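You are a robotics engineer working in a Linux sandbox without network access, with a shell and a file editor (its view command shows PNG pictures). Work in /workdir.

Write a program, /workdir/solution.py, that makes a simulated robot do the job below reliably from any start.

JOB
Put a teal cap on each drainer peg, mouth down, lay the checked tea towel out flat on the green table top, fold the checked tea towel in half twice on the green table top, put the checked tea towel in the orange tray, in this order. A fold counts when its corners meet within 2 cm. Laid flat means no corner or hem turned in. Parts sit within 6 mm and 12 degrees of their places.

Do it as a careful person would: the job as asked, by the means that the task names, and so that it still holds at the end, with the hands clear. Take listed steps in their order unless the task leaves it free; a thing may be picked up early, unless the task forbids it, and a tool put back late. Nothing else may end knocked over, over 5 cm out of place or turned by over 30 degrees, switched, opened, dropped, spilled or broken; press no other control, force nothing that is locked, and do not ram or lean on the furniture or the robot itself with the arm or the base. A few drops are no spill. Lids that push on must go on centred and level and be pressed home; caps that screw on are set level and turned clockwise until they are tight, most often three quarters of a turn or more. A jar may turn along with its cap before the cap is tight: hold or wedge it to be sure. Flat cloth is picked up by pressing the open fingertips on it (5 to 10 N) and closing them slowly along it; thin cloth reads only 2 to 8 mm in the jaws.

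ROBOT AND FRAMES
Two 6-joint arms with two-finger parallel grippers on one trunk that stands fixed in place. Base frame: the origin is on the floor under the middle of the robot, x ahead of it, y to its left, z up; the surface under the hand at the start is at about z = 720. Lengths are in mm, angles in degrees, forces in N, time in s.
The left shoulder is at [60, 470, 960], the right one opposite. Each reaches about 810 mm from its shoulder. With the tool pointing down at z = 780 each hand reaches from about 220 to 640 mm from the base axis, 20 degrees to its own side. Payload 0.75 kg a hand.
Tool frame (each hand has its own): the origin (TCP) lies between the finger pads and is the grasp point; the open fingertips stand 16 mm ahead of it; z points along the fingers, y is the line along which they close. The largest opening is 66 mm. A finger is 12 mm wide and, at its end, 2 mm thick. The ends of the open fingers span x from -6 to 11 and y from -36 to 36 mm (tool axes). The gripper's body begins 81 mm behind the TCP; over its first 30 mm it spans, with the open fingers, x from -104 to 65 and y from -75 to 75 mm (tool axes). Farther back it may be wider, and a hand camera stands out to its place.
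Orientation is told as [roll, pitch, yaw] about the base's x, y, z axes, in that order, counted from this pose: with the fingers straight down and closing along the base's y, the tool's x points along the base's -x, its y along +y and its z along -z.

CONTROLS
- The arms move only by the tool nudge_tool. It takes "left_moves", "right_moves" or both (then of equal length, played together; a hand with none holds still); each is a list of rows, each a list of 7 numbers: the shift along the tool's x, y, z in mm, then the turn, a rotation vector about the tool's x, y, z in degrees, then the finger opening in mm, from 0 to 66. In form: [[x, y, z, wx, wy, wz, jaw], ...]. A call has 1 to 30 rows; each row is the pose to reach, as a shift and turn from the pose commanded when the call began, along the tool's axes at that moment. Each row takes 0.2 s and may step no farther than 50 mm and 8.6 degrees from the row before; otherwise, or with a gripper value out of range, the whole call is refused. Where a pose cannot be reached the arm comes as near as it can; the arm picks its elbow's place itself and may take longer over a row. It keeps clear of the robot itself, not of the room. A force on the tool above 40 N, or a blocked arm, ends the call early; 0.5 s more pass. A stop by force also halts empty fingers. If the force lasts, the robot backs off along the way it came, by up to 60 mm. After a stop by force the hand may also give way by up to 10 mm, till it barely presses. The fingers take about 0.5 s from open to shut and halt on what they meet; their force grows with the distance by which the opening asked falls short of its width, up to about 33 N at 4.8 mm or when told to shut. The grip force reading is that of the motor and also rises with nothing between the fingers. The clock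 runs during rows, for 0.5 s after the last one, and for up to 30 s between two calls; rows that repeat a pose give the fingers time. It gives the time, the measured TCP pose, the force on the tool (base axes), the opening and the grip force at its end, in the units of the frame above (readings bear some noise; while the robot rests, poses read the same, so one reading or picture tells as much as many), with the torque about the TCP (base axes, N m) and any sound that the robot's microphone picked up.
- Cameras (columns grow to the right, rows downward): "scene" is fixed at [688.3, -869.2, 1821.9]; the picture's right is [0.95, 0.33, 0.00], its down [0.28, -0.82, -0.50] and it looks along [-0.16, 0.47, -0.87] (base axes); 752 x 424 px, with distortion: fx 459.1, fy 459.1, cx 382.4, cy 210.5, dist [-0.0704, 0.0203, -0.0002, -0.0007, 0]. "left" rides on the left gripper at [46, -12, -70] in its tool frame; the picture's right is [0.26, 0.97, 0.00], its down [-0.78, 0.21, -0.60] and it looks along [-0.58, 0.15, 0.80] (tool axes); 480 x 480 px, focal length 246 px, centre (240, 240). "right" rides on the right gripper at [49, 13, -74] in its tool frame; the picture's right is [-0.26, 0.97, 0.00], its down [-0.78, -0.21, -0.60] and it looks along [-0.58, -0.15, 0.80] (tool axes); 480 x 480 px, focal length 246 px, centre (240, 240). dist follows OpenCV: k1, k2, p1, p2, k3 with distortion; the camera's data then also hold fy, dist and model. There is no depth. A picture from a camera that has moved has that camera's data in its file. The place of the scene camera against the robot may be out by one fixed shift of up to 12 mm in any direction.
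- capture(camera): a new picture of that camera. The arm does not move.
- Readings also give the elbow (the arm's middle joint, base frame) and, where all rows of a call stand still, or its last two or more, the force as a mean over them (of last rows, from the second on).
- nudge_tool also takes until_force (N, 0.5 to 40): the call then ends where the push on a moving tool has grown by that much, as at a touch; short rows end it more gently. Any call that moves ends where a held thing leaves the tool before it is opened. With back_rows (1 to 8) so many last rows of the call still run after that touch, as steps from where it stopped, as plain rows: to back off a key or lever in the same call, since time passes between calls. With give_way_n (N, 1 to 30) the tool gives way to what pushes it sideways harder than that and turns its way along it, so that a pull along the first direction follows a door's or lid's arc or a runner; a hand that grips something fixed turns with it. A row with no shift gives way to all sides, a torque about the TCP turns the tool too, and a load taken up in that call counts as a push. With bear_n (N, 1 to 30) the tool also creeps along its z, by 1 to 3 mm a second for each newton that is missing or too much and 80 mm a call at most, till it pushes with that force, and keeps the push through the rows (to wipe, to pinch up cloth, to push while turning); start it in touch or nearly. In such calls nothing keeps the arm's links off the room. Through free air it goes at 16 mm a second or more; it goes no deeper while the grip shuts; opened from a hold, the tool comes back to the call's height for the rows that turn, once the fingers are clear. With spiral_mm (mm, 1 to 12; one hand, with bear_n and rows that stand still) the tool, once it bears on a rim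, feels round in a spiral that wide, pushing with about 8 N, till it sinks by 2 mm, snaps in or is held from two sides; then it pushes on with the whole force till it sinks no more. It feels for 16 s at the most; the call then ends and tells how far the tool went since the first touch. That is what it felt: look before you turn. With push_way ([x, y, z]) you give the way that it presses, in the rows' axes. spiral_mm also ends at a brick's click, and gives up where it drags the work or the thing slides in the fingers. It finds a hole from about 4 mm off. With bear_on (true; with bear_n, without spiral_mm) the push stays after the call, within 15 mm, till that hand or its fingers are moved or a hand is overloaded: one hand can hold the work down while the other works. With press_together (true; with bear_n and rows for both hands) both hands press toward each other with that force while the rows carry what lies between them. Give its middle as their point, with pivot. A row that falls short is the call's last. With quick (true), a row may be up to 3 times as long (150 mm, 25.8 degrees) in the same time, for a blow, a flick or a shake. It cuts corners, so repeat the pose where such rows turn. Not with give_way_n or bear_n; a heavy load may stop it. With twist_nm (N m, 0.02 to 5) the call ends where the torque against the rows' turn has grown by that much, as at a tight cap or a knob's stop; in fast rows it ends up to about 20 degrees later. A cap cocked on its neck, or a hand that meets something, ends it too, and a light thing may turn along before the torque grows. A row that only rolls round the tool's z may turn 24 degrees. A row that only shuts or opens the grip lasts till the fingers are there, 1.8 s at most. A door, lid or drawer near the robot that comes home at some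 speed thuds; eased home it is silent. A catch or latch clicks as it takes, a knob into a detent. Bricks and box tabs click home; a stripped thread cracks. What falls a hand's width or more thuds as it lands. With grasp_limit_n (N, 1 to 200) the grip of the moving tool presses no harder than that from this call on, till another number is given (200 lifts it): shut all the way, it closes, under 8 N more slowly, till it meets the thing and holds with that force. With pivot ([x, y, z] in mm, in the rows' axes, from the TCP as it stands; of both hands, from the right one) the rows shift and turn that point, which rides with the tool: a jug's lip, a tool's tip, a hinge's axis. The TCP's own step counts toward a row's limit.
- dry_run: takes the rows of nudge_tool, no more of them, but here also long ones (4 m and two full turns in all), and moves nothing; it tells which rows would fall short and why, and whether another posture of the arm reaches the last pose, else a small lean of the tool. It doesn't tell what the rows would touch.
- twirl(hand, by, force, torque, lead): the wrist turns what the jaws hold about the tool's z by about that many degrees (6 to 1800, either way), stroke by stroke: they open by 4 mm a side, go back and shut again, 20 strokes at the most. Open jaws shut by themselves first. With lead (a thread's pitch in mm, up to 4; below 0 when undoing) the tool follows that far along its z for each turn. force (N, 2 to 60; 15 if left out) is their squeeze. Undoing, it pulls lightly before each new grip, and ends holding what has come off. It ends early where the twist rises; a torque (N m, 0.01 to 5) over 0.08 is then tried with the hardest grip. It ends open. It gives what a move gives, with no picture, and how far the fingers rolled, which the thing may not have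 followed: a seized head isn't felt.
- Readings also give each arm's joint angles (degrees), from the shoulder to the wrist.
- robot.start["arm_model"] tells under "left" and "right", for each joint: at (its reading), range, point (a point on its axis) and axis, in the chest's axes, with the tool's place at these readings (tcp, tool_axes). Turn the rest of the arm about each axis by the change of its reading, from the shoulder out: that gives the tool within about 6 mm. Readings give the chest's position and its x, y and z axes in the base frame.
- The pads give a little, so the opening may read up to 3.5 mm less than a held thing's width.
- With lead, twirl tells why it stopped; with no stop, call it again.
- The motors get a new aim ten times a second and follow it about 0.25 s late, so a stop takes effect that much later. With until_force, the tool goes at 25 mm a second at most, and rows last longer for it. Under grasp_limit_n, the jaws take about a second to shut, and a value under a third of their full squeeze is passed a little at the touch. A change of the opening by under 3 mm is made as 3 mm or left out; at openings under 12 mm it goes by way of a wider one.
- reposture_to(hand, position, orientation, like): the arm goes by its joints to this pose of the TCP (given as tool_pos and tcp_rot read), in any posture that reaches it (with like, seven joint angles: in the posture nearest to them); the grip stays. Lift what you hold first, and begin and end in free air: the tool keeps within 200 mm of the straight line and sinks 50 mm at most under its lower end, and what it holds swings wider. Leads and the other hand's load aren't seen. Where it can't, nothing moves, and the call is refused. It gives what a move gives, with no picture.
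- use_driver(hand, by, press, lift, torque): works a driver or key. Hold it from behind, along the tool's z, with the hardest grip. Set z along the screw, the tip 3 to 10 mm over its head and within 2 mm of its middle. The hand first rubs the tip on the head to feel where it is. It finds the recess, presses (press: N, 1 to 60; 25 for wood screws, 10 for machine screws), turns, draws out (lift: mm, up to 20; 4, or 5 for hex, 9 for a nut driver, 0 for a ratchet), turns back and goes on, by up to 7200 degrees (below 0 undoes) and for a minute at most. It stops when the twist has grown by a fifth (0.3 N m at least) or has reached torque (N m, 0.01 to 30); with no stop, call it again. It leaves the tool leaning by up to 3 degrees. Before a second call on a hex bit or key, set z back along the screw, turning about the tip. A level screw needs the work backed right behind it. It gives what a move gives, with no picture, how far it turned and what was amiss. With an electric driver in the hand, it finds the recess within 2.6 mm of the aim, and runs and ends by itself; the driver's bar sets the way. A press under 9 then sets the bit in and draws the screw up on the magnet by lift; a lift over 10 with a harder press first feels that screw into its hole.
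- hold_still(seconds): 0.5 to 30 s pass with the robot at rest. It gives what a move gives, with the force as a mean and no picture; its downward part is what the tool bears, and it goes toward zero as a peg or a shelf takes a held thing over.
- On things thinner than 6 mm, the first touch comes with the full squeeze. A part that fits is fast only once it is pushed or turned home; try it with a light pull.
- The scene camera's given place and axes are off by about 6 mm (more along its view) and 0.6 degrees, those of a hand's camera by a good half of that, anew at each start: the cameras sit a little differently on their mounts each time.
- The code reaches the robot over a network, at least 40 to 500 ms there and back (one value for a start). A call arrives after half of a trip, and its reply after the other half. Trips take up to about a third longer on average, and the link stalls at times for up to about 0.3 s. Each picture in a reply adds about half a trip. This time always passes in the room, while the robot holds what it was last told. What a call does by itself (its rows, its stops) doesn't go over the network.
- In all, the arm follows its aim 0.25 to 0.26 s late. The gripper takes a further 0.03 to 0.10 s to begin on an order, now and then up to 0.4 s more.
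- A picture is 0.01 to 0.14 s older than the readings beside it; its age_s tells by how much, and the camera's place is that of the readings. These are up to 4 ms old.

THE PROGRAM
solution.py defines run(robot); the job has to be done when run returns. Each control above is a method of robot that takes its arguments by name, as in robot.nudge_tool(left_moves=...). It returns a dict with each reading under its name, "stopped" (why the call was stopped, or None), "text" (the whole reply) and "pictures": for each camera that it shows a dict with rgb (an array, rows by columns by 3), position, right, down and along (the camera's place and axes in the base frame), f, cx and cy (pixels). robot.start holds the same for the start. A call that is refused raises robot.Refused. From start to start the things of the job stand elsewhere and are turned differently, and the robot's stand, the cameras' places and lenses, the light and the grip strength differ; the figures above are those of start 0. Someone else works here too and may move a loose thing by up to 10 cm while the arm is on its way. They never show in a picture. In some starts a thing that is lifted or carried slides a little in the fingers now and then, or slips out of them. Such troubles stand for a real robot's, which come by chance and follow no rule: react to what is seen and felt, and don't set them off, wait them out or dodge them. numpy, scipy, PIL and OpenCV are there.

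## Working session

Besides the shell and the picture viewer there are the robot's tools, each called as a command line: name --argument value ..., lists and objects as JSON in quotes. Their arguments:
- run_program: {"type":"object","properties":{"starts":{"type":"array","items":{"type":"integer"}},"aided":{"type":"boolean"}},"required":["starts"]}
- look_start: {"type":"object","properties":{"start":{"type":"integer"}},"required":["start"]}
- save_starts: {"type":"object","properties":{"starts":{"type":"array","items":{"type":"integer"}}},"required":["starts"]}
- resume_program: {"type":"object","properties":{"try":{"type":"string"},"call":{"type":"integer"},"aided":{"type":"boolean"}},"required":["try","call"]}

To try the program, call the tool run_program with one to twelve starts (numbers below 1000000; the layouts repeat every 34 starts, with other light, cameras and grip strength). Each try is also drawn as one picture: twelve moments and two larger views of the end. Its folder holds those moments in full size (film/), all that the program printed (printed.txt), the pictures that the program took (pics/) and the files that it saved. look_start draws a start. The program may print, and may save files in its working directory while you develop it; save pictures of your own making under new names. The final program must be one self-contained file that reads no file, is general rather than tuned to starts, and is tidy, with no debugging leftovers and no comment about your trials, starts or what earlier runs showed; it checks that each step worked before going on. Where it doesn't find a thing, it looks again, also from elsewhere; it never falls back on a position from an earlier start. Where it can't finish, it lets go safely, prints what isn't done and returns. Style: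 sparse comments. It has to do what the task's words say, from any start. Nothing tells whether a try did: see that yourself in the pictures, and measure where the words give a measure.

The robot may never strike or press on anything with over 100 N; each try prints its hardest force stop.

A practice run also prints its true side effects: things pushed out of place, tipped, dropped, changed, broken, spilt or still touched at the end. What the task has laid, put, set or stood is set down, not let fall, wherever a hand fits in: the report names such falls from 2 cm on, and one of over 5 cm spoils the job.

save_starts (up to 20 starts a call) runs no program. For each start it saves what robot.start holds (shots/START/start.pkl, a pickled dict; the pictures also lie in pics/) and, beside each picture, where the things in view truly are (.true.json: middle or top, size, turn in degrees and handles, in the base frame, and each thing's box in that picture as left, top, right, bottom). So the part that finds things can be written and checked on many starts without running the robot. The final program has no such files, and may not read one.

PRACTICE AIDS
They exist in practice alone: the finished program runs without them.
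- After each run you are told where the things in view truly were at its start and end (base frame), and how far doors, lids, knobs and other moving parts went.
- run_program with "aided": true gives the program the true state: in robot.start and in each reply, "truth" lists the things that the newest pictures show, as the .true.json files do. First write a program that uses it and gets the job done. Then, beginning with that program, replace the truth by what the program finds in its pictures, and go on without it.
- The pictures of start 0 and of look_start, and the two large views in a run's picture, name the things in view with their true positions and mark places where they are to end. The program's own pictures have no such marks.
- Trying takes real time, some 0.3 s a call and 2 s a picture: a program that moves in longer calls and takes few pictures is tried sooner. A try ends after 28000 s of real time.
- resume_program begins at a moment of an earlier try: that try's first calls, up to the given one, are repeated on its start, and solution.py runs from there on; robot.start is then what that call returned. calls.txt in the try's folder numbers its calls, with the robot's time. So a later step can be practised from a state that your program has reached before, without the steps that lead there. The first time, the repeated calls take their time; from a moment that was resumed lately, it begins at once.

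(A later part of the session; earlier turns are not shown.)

```bash
mkdir -p /workdir/dev && cd /workdir && cat > dev/base0.py <<'EOF'
import pickle, time
import numpy as np
from scipy.spatial.transform import Rotation as Rot
R0 = np.diag([-1., 1, -1])
def rpy(r, p, y): return Rot.from_euler('xyz', [r, p, y], degrees=True).as_matrix() @ R0
def to_rpy(R): return Rot.from_matrix(R @ R0).as_euler('xyz', degrees=True)
LOG = []
class Bot:
    def __init__(s, robot):
        s.r = robot; s.last = robot.start
        s.cmd = {h: s.pose(h) for h in ('left', 'right')}
        s.jaw = {h: s.last[h + '_width'] for h in s.cmd}
    def pose(s, h): return np.array(s.last[h + '_tool_pos']), rpy(*s.last[h + '_tcp_rot'])
    def rows(s, h, p, R, jaw, n):
        p0, Q = s.cmd[h]
        d = Q.T @ (np.array(p) - p0); w = Rot.from_matrix(Q.T @ R).as_rotvec(degrees=True)
        return [[*(d * k / n), *(w * k / n), jaw] for k in range(1, n + 1)]
    def go(s, h, p, R=None, jaw=None, step=30, hold=0, **kw):
        R = s.cmd[h][1] if R is None else R
        jaw = s.jaw[h] if jaw is None else jaw
        p = np.array(p, float)
        n = int(max(1, np.ceil(np.linalg.norm(p - s.cmd[h][0]) / step), np.ceil(np.degrees(Rot.from_matrix(s.cmd[h][1].T @ R).magnitude()) / 7)))
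        rows = s.rows(h, p, R, jaw, n); rows += [rows[-1]] * hold
        t = time.time()
        s.last = s.r.nudge_tool(**{h + '_moves': [[float(a) for a in r] for r in rows]}, **kw)
        s.cmd[h] = (p, R); s.jaw[h] = jaw
        q = s.last
        print('go', h, p.round(1), to_rpy(R).round(1), '->', q[h + '_tool_pos'], q[h + '_tcp_rot'], 'F', q[h + '_ft_force'], 'w', q[h + '_width'], q[h + '_gripper_force'], q['stopped'], 't', q['time_s'], list(q.get('pictures', {})), round(time.time() - t, 1))
        return q
    def snap(s, cam, tag):
        q = s.r.capture(camera=cam)
        pickle.dump(q, open(f'snap_{tag}.pkl', 'wb'))
        return q
EOF
cat > dev/e1.py <<'EOF'
def run(robot):
    import os
    print(os.getcwd(), [a for a in dir(robot) if not a.startswith('_')])
    b = Bot(robot)
    q = b.go('right', [340, -400, 900], rpy(0, 0, 0))
    print(q['text']); print(q.keys())
    q = b.snap('right', 'a'); print(q['text']); print(q.keys())
    q = b.go('right', [360, -400, 830], rpy(0, 0, 0))
    b.snap('right', 'b')
    q = b.go('right', [420, -400, 800], rpy(0, 0, 0), jaw=28)
    b.snap('right', 'c')
    q = b.go('right', [335, -400, 770], rpy(0, 0, 0), jaw=45)
    b.snap('right', 'd')
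    q = b.go('right', [335, -400, 850], rpy(0, 0, 0), jaw=0)
    b.snap('right', 'e')
    print(robot.dry_run(left_moves=[[-400, 0, 270, 0, 0, 0, 66]])['text'])
    b.go('left', [330, 190, 1000], rpy(0, 20, 0))
    b.snap('left', 'f')
    b.go('left', [400, 190, 850], rpy(0, 0, 0))
    b.snap('left', 'g')
    b.go('left', [400, 190, 760], rpy(0, 0, 0))
    b.snap('left', 'h')
    q = b.go('left', [400, 190, 700], rpy(0, 0, 0), step=4, until_force=5)
    print(q['text'])
    q = robot.nudge_tool(left_moves=[[0,0,0,0,0,0,66]]*3)
    print(q['text'])
    q = robot.nudge_tool(left_moves=[[0,0,0,0,0,0,66]]*3+[[0,0,0,0,0,0,66-6*k] for k in range(1,12)]+[[0,0,0,0,0,0,0]]*2, bear_n=7)
    print(q['text'])
    b.snap('left', 'i')
    q = robot.nudge_tool(left_moves=[[0,0,-10*k,0,0,0,0] for k in range(1,8)])
    print(q['text'])
    b.snap('left', 'j')
    b.snap('scene', 'k')
EOF
cat dev/base0.py dev/e1.py > solution.py
```

```text
(no output)
```

run_program --starts '[0]' --aided true

```text
start 0: the program ran to its end; ended at 28 s after 24 calls; force stops 0; side effects: tea towel is still touched; picture: runs/003_start0/film.png
truly, at the start (base frame, mm): teal bottle cap middle [335.0, -518.0, 734.0], turned -90.0 degrees; teal bottle cap middle [325.0, -459.0, 734.0], turned -40.0 degrees; teal bottle cap middle [335.0, -400.0, 734.0], turned 10.0 degrees; teal bottle cap middle [325.0, -341.0, 734.0], turned 60.0 degrees; teal bottle cap middle [335.0, -282.0, 734.0], turned 110.0 degrees; checked tea towel middle [448.0, 188.0, 720.0], its own corners [[234.0, -5.0, 716.0], [691.0, 62.0, 722.0], [657.0, 376.0, 721.0], [230.0, 308.0, 678.0]], 100% lying open; green table top top [548.0, -200.0, 720.0], turned -90.0 degrees; orange tray top [613.0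, -400.0, 724.0], turned 0.0 degrees; cap drainer middle [420.0, -400.0, 746.0], turned 0.0 degrees; draining board middle [378.0, -400.0, 724.0], turned 0.0 degrees; orange tray middle [613.0, -400.0, 735.0], turned 0.0 degrees; folded yellow t-shirt middle [471.0, -688.0, 751.0], turned -89.0 degrees; folded yellow t-shirt middle [469.0, -685.0, 730.0], turned -91.0 degrees
truly, at the end (base frame, mm): teal bottle cap middle [335.0, -518.0, 734.0], turned -90.0 degrees; teal bottle cap middle [325.0, -459.0, 734.0], turned -40.0 degrees; teal bottle cap middle [335.0, -400.0, 734.0], turned 10.0 degrees; teal bottle cap middle [325.0, -341.0, 734.0], turned 60.0 degrees; teal bottle cap middle [335.0, -282.0, 734.0], turned 110.0 degrees; checked tea towel middle [440.0, 188.0, 732.0], its own corners [[246.0, 11.0, 721.0], [663.0, 64.0, 722.0], [632.0, 367.0, 721.0], [224.0, 303.0, 708.0]], 84% lying open; green table top top [548.0, -200.0, 720.0], turned -90.0 degrees; orange tray top [613.0, -400.0, 724.0], turned 0.0 degrees; draining board middle [378.0, -400.0, 724.0], turned 0.0 degrees; cap drainer middle [420.0, -400.0, 746.0], turned 0.0 degrees; orange tray middle [613.0, -400.0, 735.0], turned 0.0 degrees; folded yellow t-shirt middle [469.0, -685.0, 730.0], turned -91.0 degrees; folded yellow t-shirt middle [471.0, -688.0, 751.0], turned -89.0 degrees
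 1.0]]
stopped in row 9 (left hand): the force on the tool changed by as much as was asked; the commanded pose now lies on the row's line, as far along as the tool got
time_s: 15.5
left_tool_pos: [401.0, 187.0, 738.5]
left_tcp_rot: [-0.9, 0.1, 0.4]
left_ft_force: [-0.2, -0.2, -0.4]
left_mean force: [-0.56, 0.37, 0.37]
left_moment: [-0.01, -0.12, -0.02]
left_width: 66.0
left_gripper_force: 0.1
left_joint angles: [39.3, 39.0, 0.0, 97.5, 1.2, 43.1, 38.8]
left_elbow: [242.3, 320.9, 1156.0]
right_tool_pos: [332.0, -402.5, 847.4]
right_tcp_rot: [0.2, 0.5, 0.1]
right_ft_force: [0.9, 0.1, -0.1]
right_mean force: [0.61, 0.19, 0.15]
right_moment: [-0.06, 0.07, 0.02]
right_width: 0.0
right_gripper_force: 25.5
right_joint angles: [13.8, 1.8, 0.0, 132.9, 0.4, 45.8, 13.3]
right_elbow: [127.1, -454.0, 1258.0]
left joints allow a turn about the tool's z of: [210.0, -130.0]
chest position: [-0.2, -0.0, 959.9]
chest axes: [[1.0, 0.0, 0.0], [0.0, 1.0, 0.0], [0.0, 0.0, 1.0]]
time_s: 25.3
left_tool_pos: [405.9, 183.0, 736.9]
left_tcp_rot: [-1.9, -0.8, 0.6]
left_ft_force: [-2.5, 1.0, 11.1]
left_mean force: [-3.95, 3.38, 9.78]
left_moment: [0.04, 0.09, 0.08]
left_width: 2.0
left_gripper_force: 33.0
left_joint angles: [39.2, 39.4, 0.0, 97.0, 1.5, 41.7, 38.6]
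left_elbow: [242.9, 319.9, 1154.1]
right_tool_pos: [331.9, -402.4, 847.4]
right_tcp_rot: [0.2, 0.5, 0.1]
right_ft_force: [0.2, 0.5, 0.5]
right_mean force: [0.67, 0.21, 0.07]
right_moment: [-0.02, 0.07, 0.03]
right_width: 0.0
right_gripper_force: 25.8
right_joint angles: [13.8, 1.8, 0.0, 132.9, 0.4, 45.8, 13.3]
right_elbow: [127.1, -454.0, 1258.0]
left joints allow a turn about the tool's z of: [210.0, -130.0]
chest position: [-0.3, -0.0, 959.9]
chest axes: [[1.0, 0.0, 0.0002], [0.0, 1.0, 0.0], [-0.0002, 0.0, 1.0]]
time_s: 27.3
left_tool_pos: [398.8, 188.4, 789.6]
left_tcp_rot: [-0.6, 0.9, 0.3]
left_ft_force: [2.9, -4.7, -5.1]
left_moment: [-0.14, -0.02, 0.09]
left_width: 2.0
left_gripper_force: 33.3
left_joint angles: [39.2, 32.5, 0.0, 97.3, 1.4, 50.6, 38.6]
left_elbow: [223.9, 335.8, 1180.8]
right_tool_pos: [331.9, -402.4, 847.4]
right_tcp_rot: [0.2, 0.5, 0.1]
right_ft_force: [1.0, -0.2, 0.1]
right_moment: [-0.05, 0.02, 0.0]
right_width: 0.0
right_gripper_force: 25.9
right_joint angles: [13.8, 1.8, 0.0, 132.9, 0.4, 45.8, 13.3]
right_elbow: [127.1, -454.0, 1258.0]
left joints allow a turn about the tool's z of: [210.0, -130.0]
chest position: [-0.2, -0.0, 959.9]
chest axes: [[1.0, 0.0, 0.0], [0.0, 1.0, 0.0], [0.0, 0.0, 1.0]]
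```

```bash
cd /workdir; ls runs/003_start0 runs/003_start0/*/; grep -v "^right_\|^left_\|^chest" runs/003_start0/printed.txt | cut -c1-700; cat runs/003_start0/calls.txt | cut -c1-200
```

```text
runs/003_start0:
calls.txt
film
film.png
pics
printed.txt
snap_a.pkl
snap_b.pkl
snap_c.pkl
snap_d.pkl
snap_e.pkl
snap_f.pkl
snap_g.pkl
snap_h.pkl
snap_i.pkl
snap_j.pkl
snap_k.pkl
solution.py

runs/003_start0/film/:
00_0s.png
01_0s.png
02_5s.png
03_5s.png
04_11s.png
05_11s.png
06_25s.png
07_25s.png
08_27s.png
09_27s.png
10_28s.png
11_28s.png

runs/003_start0/pics/:
000_left.json
000_left.png
000_right.json
000_right.png
000_scene.json
000_scene.png
002_right.json
002_right.png
004_right.json
004_right.png
006_right.json
006_right.png
009_right.json
009_right.png
011_right.json
011_right.png
014_left.json
014_left.png
017_left.json
017_left.png
019_left.json
019_left.png
024_left.json
024_left.png
026_left.json
026_left.png
027_scene.json
027_scene.png
/workdir/runs/003_start0 ['Refused', 'start']
go right [ 340. -400.  900.] [0. 0. 0.] -> [341.9, -398.2, 903.8] [0.1, -0.4, 0.1] F [2.0, 1.7, 3.0] w 66.0 0.1 None t 1.4 [] 1.1
time_s: 1.4
right joints allow a turn about the tool's z of: [160.0, -190.0]
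dict_keys(['stopped', 'text', 'time_s', 'left_tool_pos', 'left_tcp_rot', 'left_ft_force', 'left_moment', 'left_width', 'left_gripper_force', 'left_joint angles', 'left_elbow', 'right_tool_pos', 'right_tcp_rot', 'right_ft_force', 'right_moment', 'right_width', 'right_gripper_force', 'right_joint angles', 'right_elbow', "right joints allow a turn about the tool's z of", 'chest position', 'chest axes', 'truth', 'pictures'])
taken
dict_keys(['stopped', 'text', 'taken', 'truth', 'pictures'])
go right [ 360. -400.  830.] [0. 0. 0.] -> [362.2, -396.8, 834.3] [0.1, -0.4, 0.1] F [0.5, -0.1, 2.8] w 66.0 0.0 None t 2.6 [] 1.1
go right [ 420. -400.  800.] [0. 0. 0.] -> [416.9, -396.8, 800.9] [0.0, 0.2, 0.0] F [-6.9, -0.7, 0.9] w 28.1 0.3 None t 3.9 [] 1.1
go right [ 335. -400.  770.] [0. 0. 0.] -> [339.1, -402.3, 769.3] [0.0, 0.4, 0.1] F [5.9, 0.4, -5.6] w 45.1 0.0 None t 5.3 [] 1.3
go right [ 335. -400.  850.] [0. 0. 0.] -> [331.0, -403.1, 845.8] [0.1, 0.7, 0.2] F [-0.3, -1.3, -5.0] w 0.0 25.9 None t 6.6 [] 1.2
left hand would fall short: row 1 (row 1: the arm is stretched; short by 362.0 mm and 0.0 degrees; no clear posture reaches the last pose from here)
go left [ 330.  190. 1000.] [ 0. 20.  0.] -> [332.0, 191.5, 997.9] [-0.1, 20.2, 0.3] F [8.7, -7.8, 0.9] w 66.0 0.2 None t 8.8 [] 2.3
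go left [400. 190. 850.] [0. 0. 0.] -> [400.2, 187.7, 858.0] [-1.2, 0.0, 0.1] F [1.9, -0.3, 3.2] w 66.0 0.1 None t 10.7 [] 1.7
go left [400. 190. 760.] [0. 0. 0.] -> [402.5, 186.2, 766.8] [-1.1, -0.1, 0.3] F [2.3, -1.3, 3.1] w 66.0 0.1 None t 11.9 [] 1.0
go left [400. 190. 700.] [0. 0. 0.] -> [401.0, 187.0, 738.3] [-0.9, 0.1, 0.4] F [-0.9, -0.5, 0.1] w 66.0 0.1 stopped in row 9 (left hand): the force on the tool changed by as much as was asked; the commanded pose now lies on the row's line, as far along as the tool got t 14.3 [] 4.1
time_s: 14.3
left joints allow a turn about the tool's z of: [210.0, -130.0]
stopped in row 9 (left hand): the force on the tool changed by as much as was asked; the commanded pose now lies on the row's line, as far along as the tool got
time_s: 15.5
left joints allow a turn about the tool's z of: [210.0, -130.0]
time_s: 25.3
left joints allow a turn about the tool's z of: [210.0, -130.0]
time_s: 27.3
left joints allow a turn about the tool's z of: [210.0, -130.0]
1 1.4 s nudge_tool
2 1.4 s capture
3 2.6 s nudge_tool
4 2.7 s capture
5 3.9 s nudge_tool
6 3.9 s capture
7 5.3 s nudge_tool
8 5.4 s capture
9 6.6 s nudge_tool
10 6.7 s capture
11 6.8 s dry_run
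12 8.8 s nudge_tool
13 8.9 s capture
14 10.7 s nudge_tool
15 10.7 s capture
16 11.9 s nudge_tool
17 12.0 s capture
18 14.3 s nudge_tool
19 15.5 s nudge_tool
20 25.3 s nudge_tool
21 25.3 s capture
22 27.3 s nudge_tool
23 27.4 s capture
24 27.5 s capture
```

View /workdir/runs/003_start0/film.png

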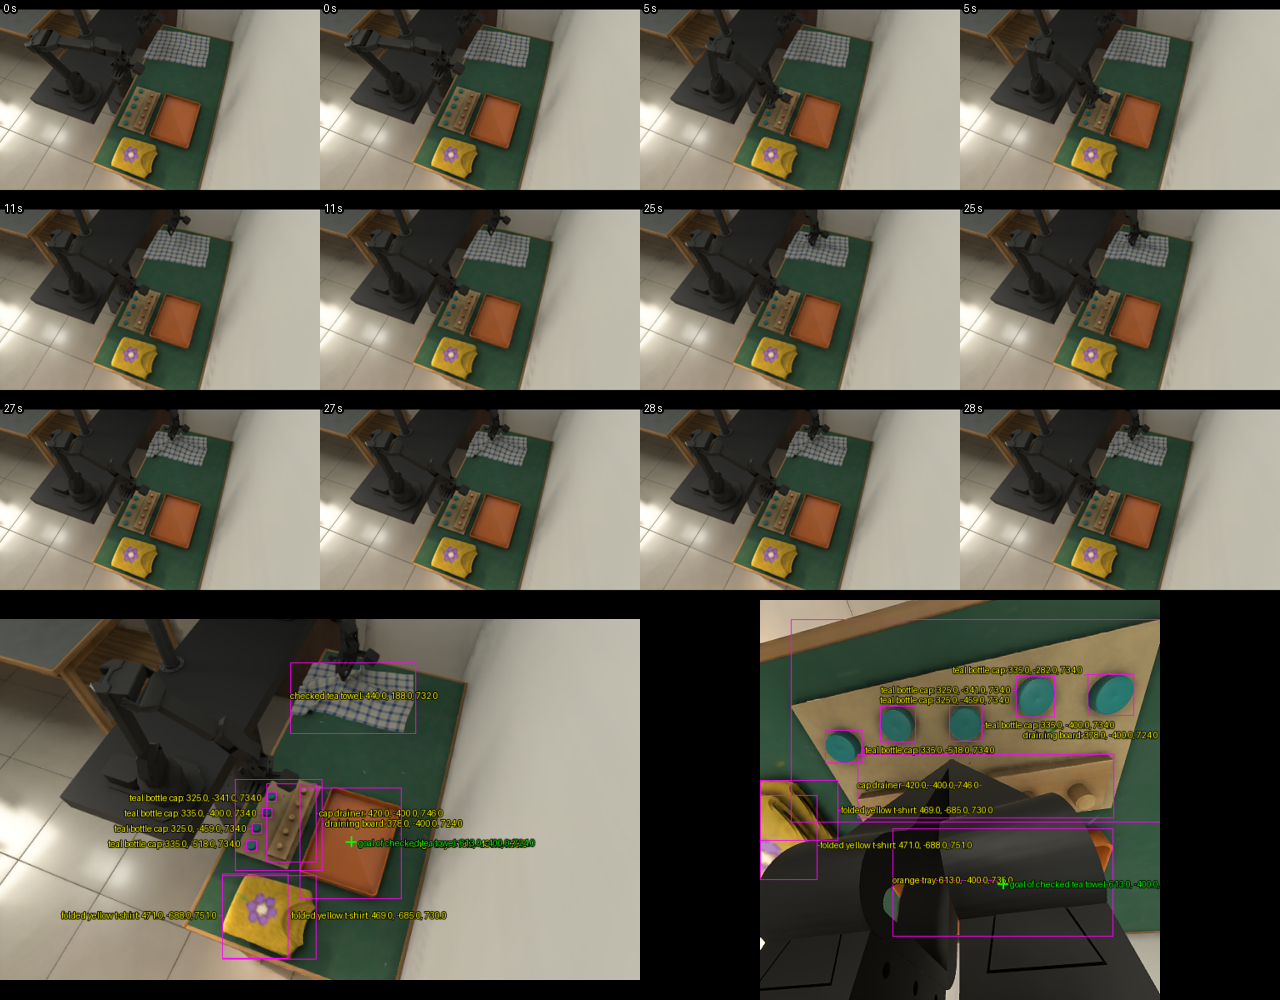

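```bash
cd /workdir; cat > dev/mont.py <<'EOF'
import sys
from PIL import Image, ImageDraw
def mont(files, out, cols=3, scale=1.0):
    ims=[Image.open(f).convert('RGB') if isinstance(f,str) else Image.fromarray(f) for f in files]
    ims=[i.resize((int(i.width*scale),int(i.height*scale)),Image.LANCZOS) for i in ims]
    w=max(i.width for i in ims); h=max(i.height for i in ims)
    M=Image.new('RGB',(w*cols,h*((len(ims)+cols-1)//cols)))
    for k,i in enumerate(ims):
        ImageDraw.Draw(i).text((3,3),files[k].split('/')[-1][:-4] if isinstance(files[k],str) else str(k),fill=(255,0,255),font_size=14)
        M.paste(i,((k%cols)*w,(k//cols)*h))
    M.save(out)
if __name__=='__main__':
    mont(sys.argv[4:],sys.argv[1],int(sys.argv[2]),float(sys.argv[3]))
EOF
p=runs/003_start0/pics; python3 dev/mont.py v/a.png 3 1 $p/00[2469]_right.png $p/01[79]_left.png $p/02[46]_left.png $p/014_left.png
```

```text
(no output)
```

View /workdir/v/a.png

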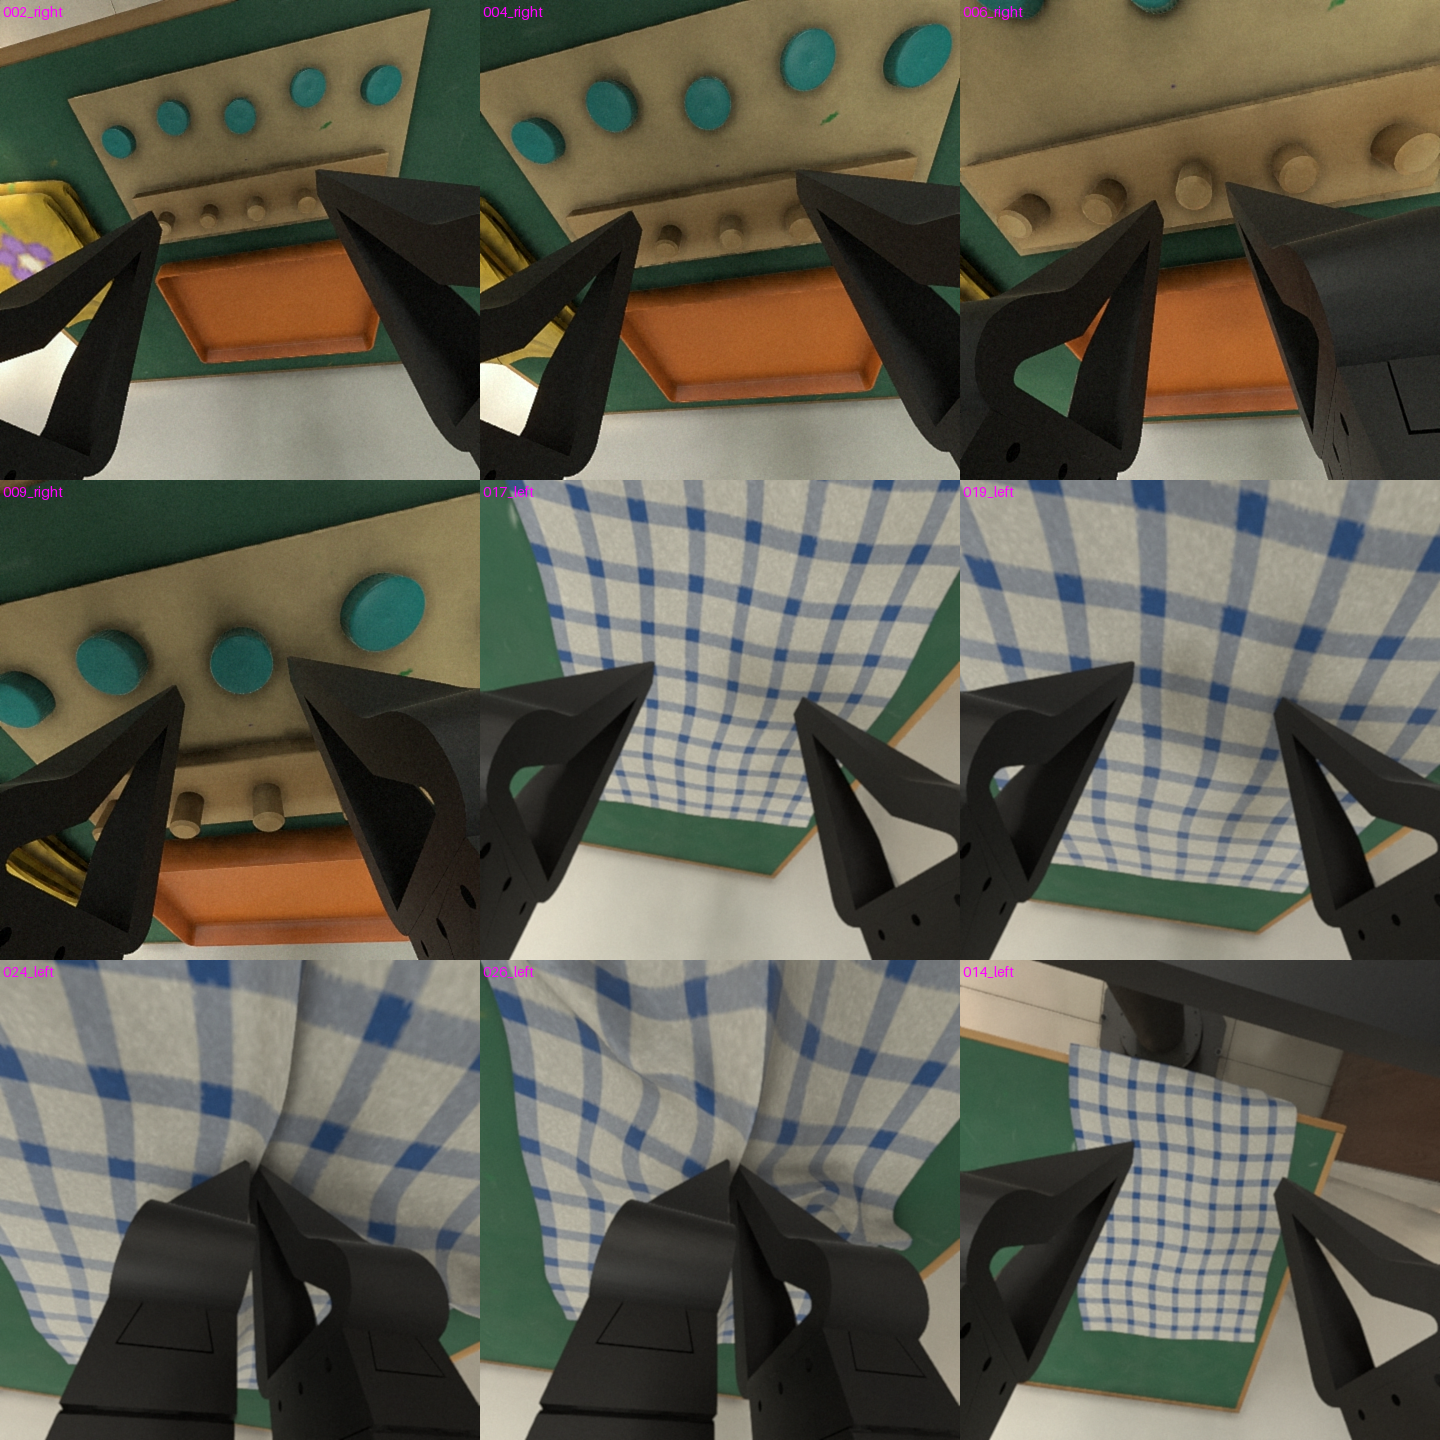

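```bash
cd /workdir
cat > dev/e2.py <<'EOF'
def run(robot):
    b = Bot(robot)
    T = {t['name']: t for t in robot.start['truth']}
    c = np.array(T['draining board']['centre'])
    rng = np.random.default_rng(0)
    data = [robot.start]
    P = [(-40,0,170,0,0,0),(-40,0,110,0,0,0),(20,0,110,0,0,0),(-40,0,110,0,0,0),(-40,60,110,0,0,0),(-40,0,110,0,0,0),(-40,0,170,0,0,0),
         (60,0,170,0,20,0),(-120,0,150,0,-20,0),(0,0,170,0,0,45),(0,0,170,0,0,90),(0,0,170,0,0,-45),(0,0,170,0,0,-90),
         (0,120,170,-20,0,0),(0,-120,170,20,0,0),(150,0,200,0,0,180),(150,0,200,0,0,90),(0,280,200,0,0,-70),(120,260,200,0,-10,-120),(-40,0,260,0,0,0),(-40,0,170,0,0,0)]
    for k, p in enumerate(P):
        if p[5] == 180: p = (*p[:5], 150)
        if k in (11, 17): b.go('right', c + [0, 0, 200], rpy(0, 0, 0))
        q = b.go('right', c + p[:3], rpy(*p[3:]), hold=2)
        s = robot.capture(camera='right')
        data.append(dict(q, pictures=s['pictures'], cmd=b.cmd['right']))
    pickle.dump(data, open('data.pkl', 'wb'))
EOF
cat dev/base0.py dev/e2.py > solution.py
```

```text
(no output)
```

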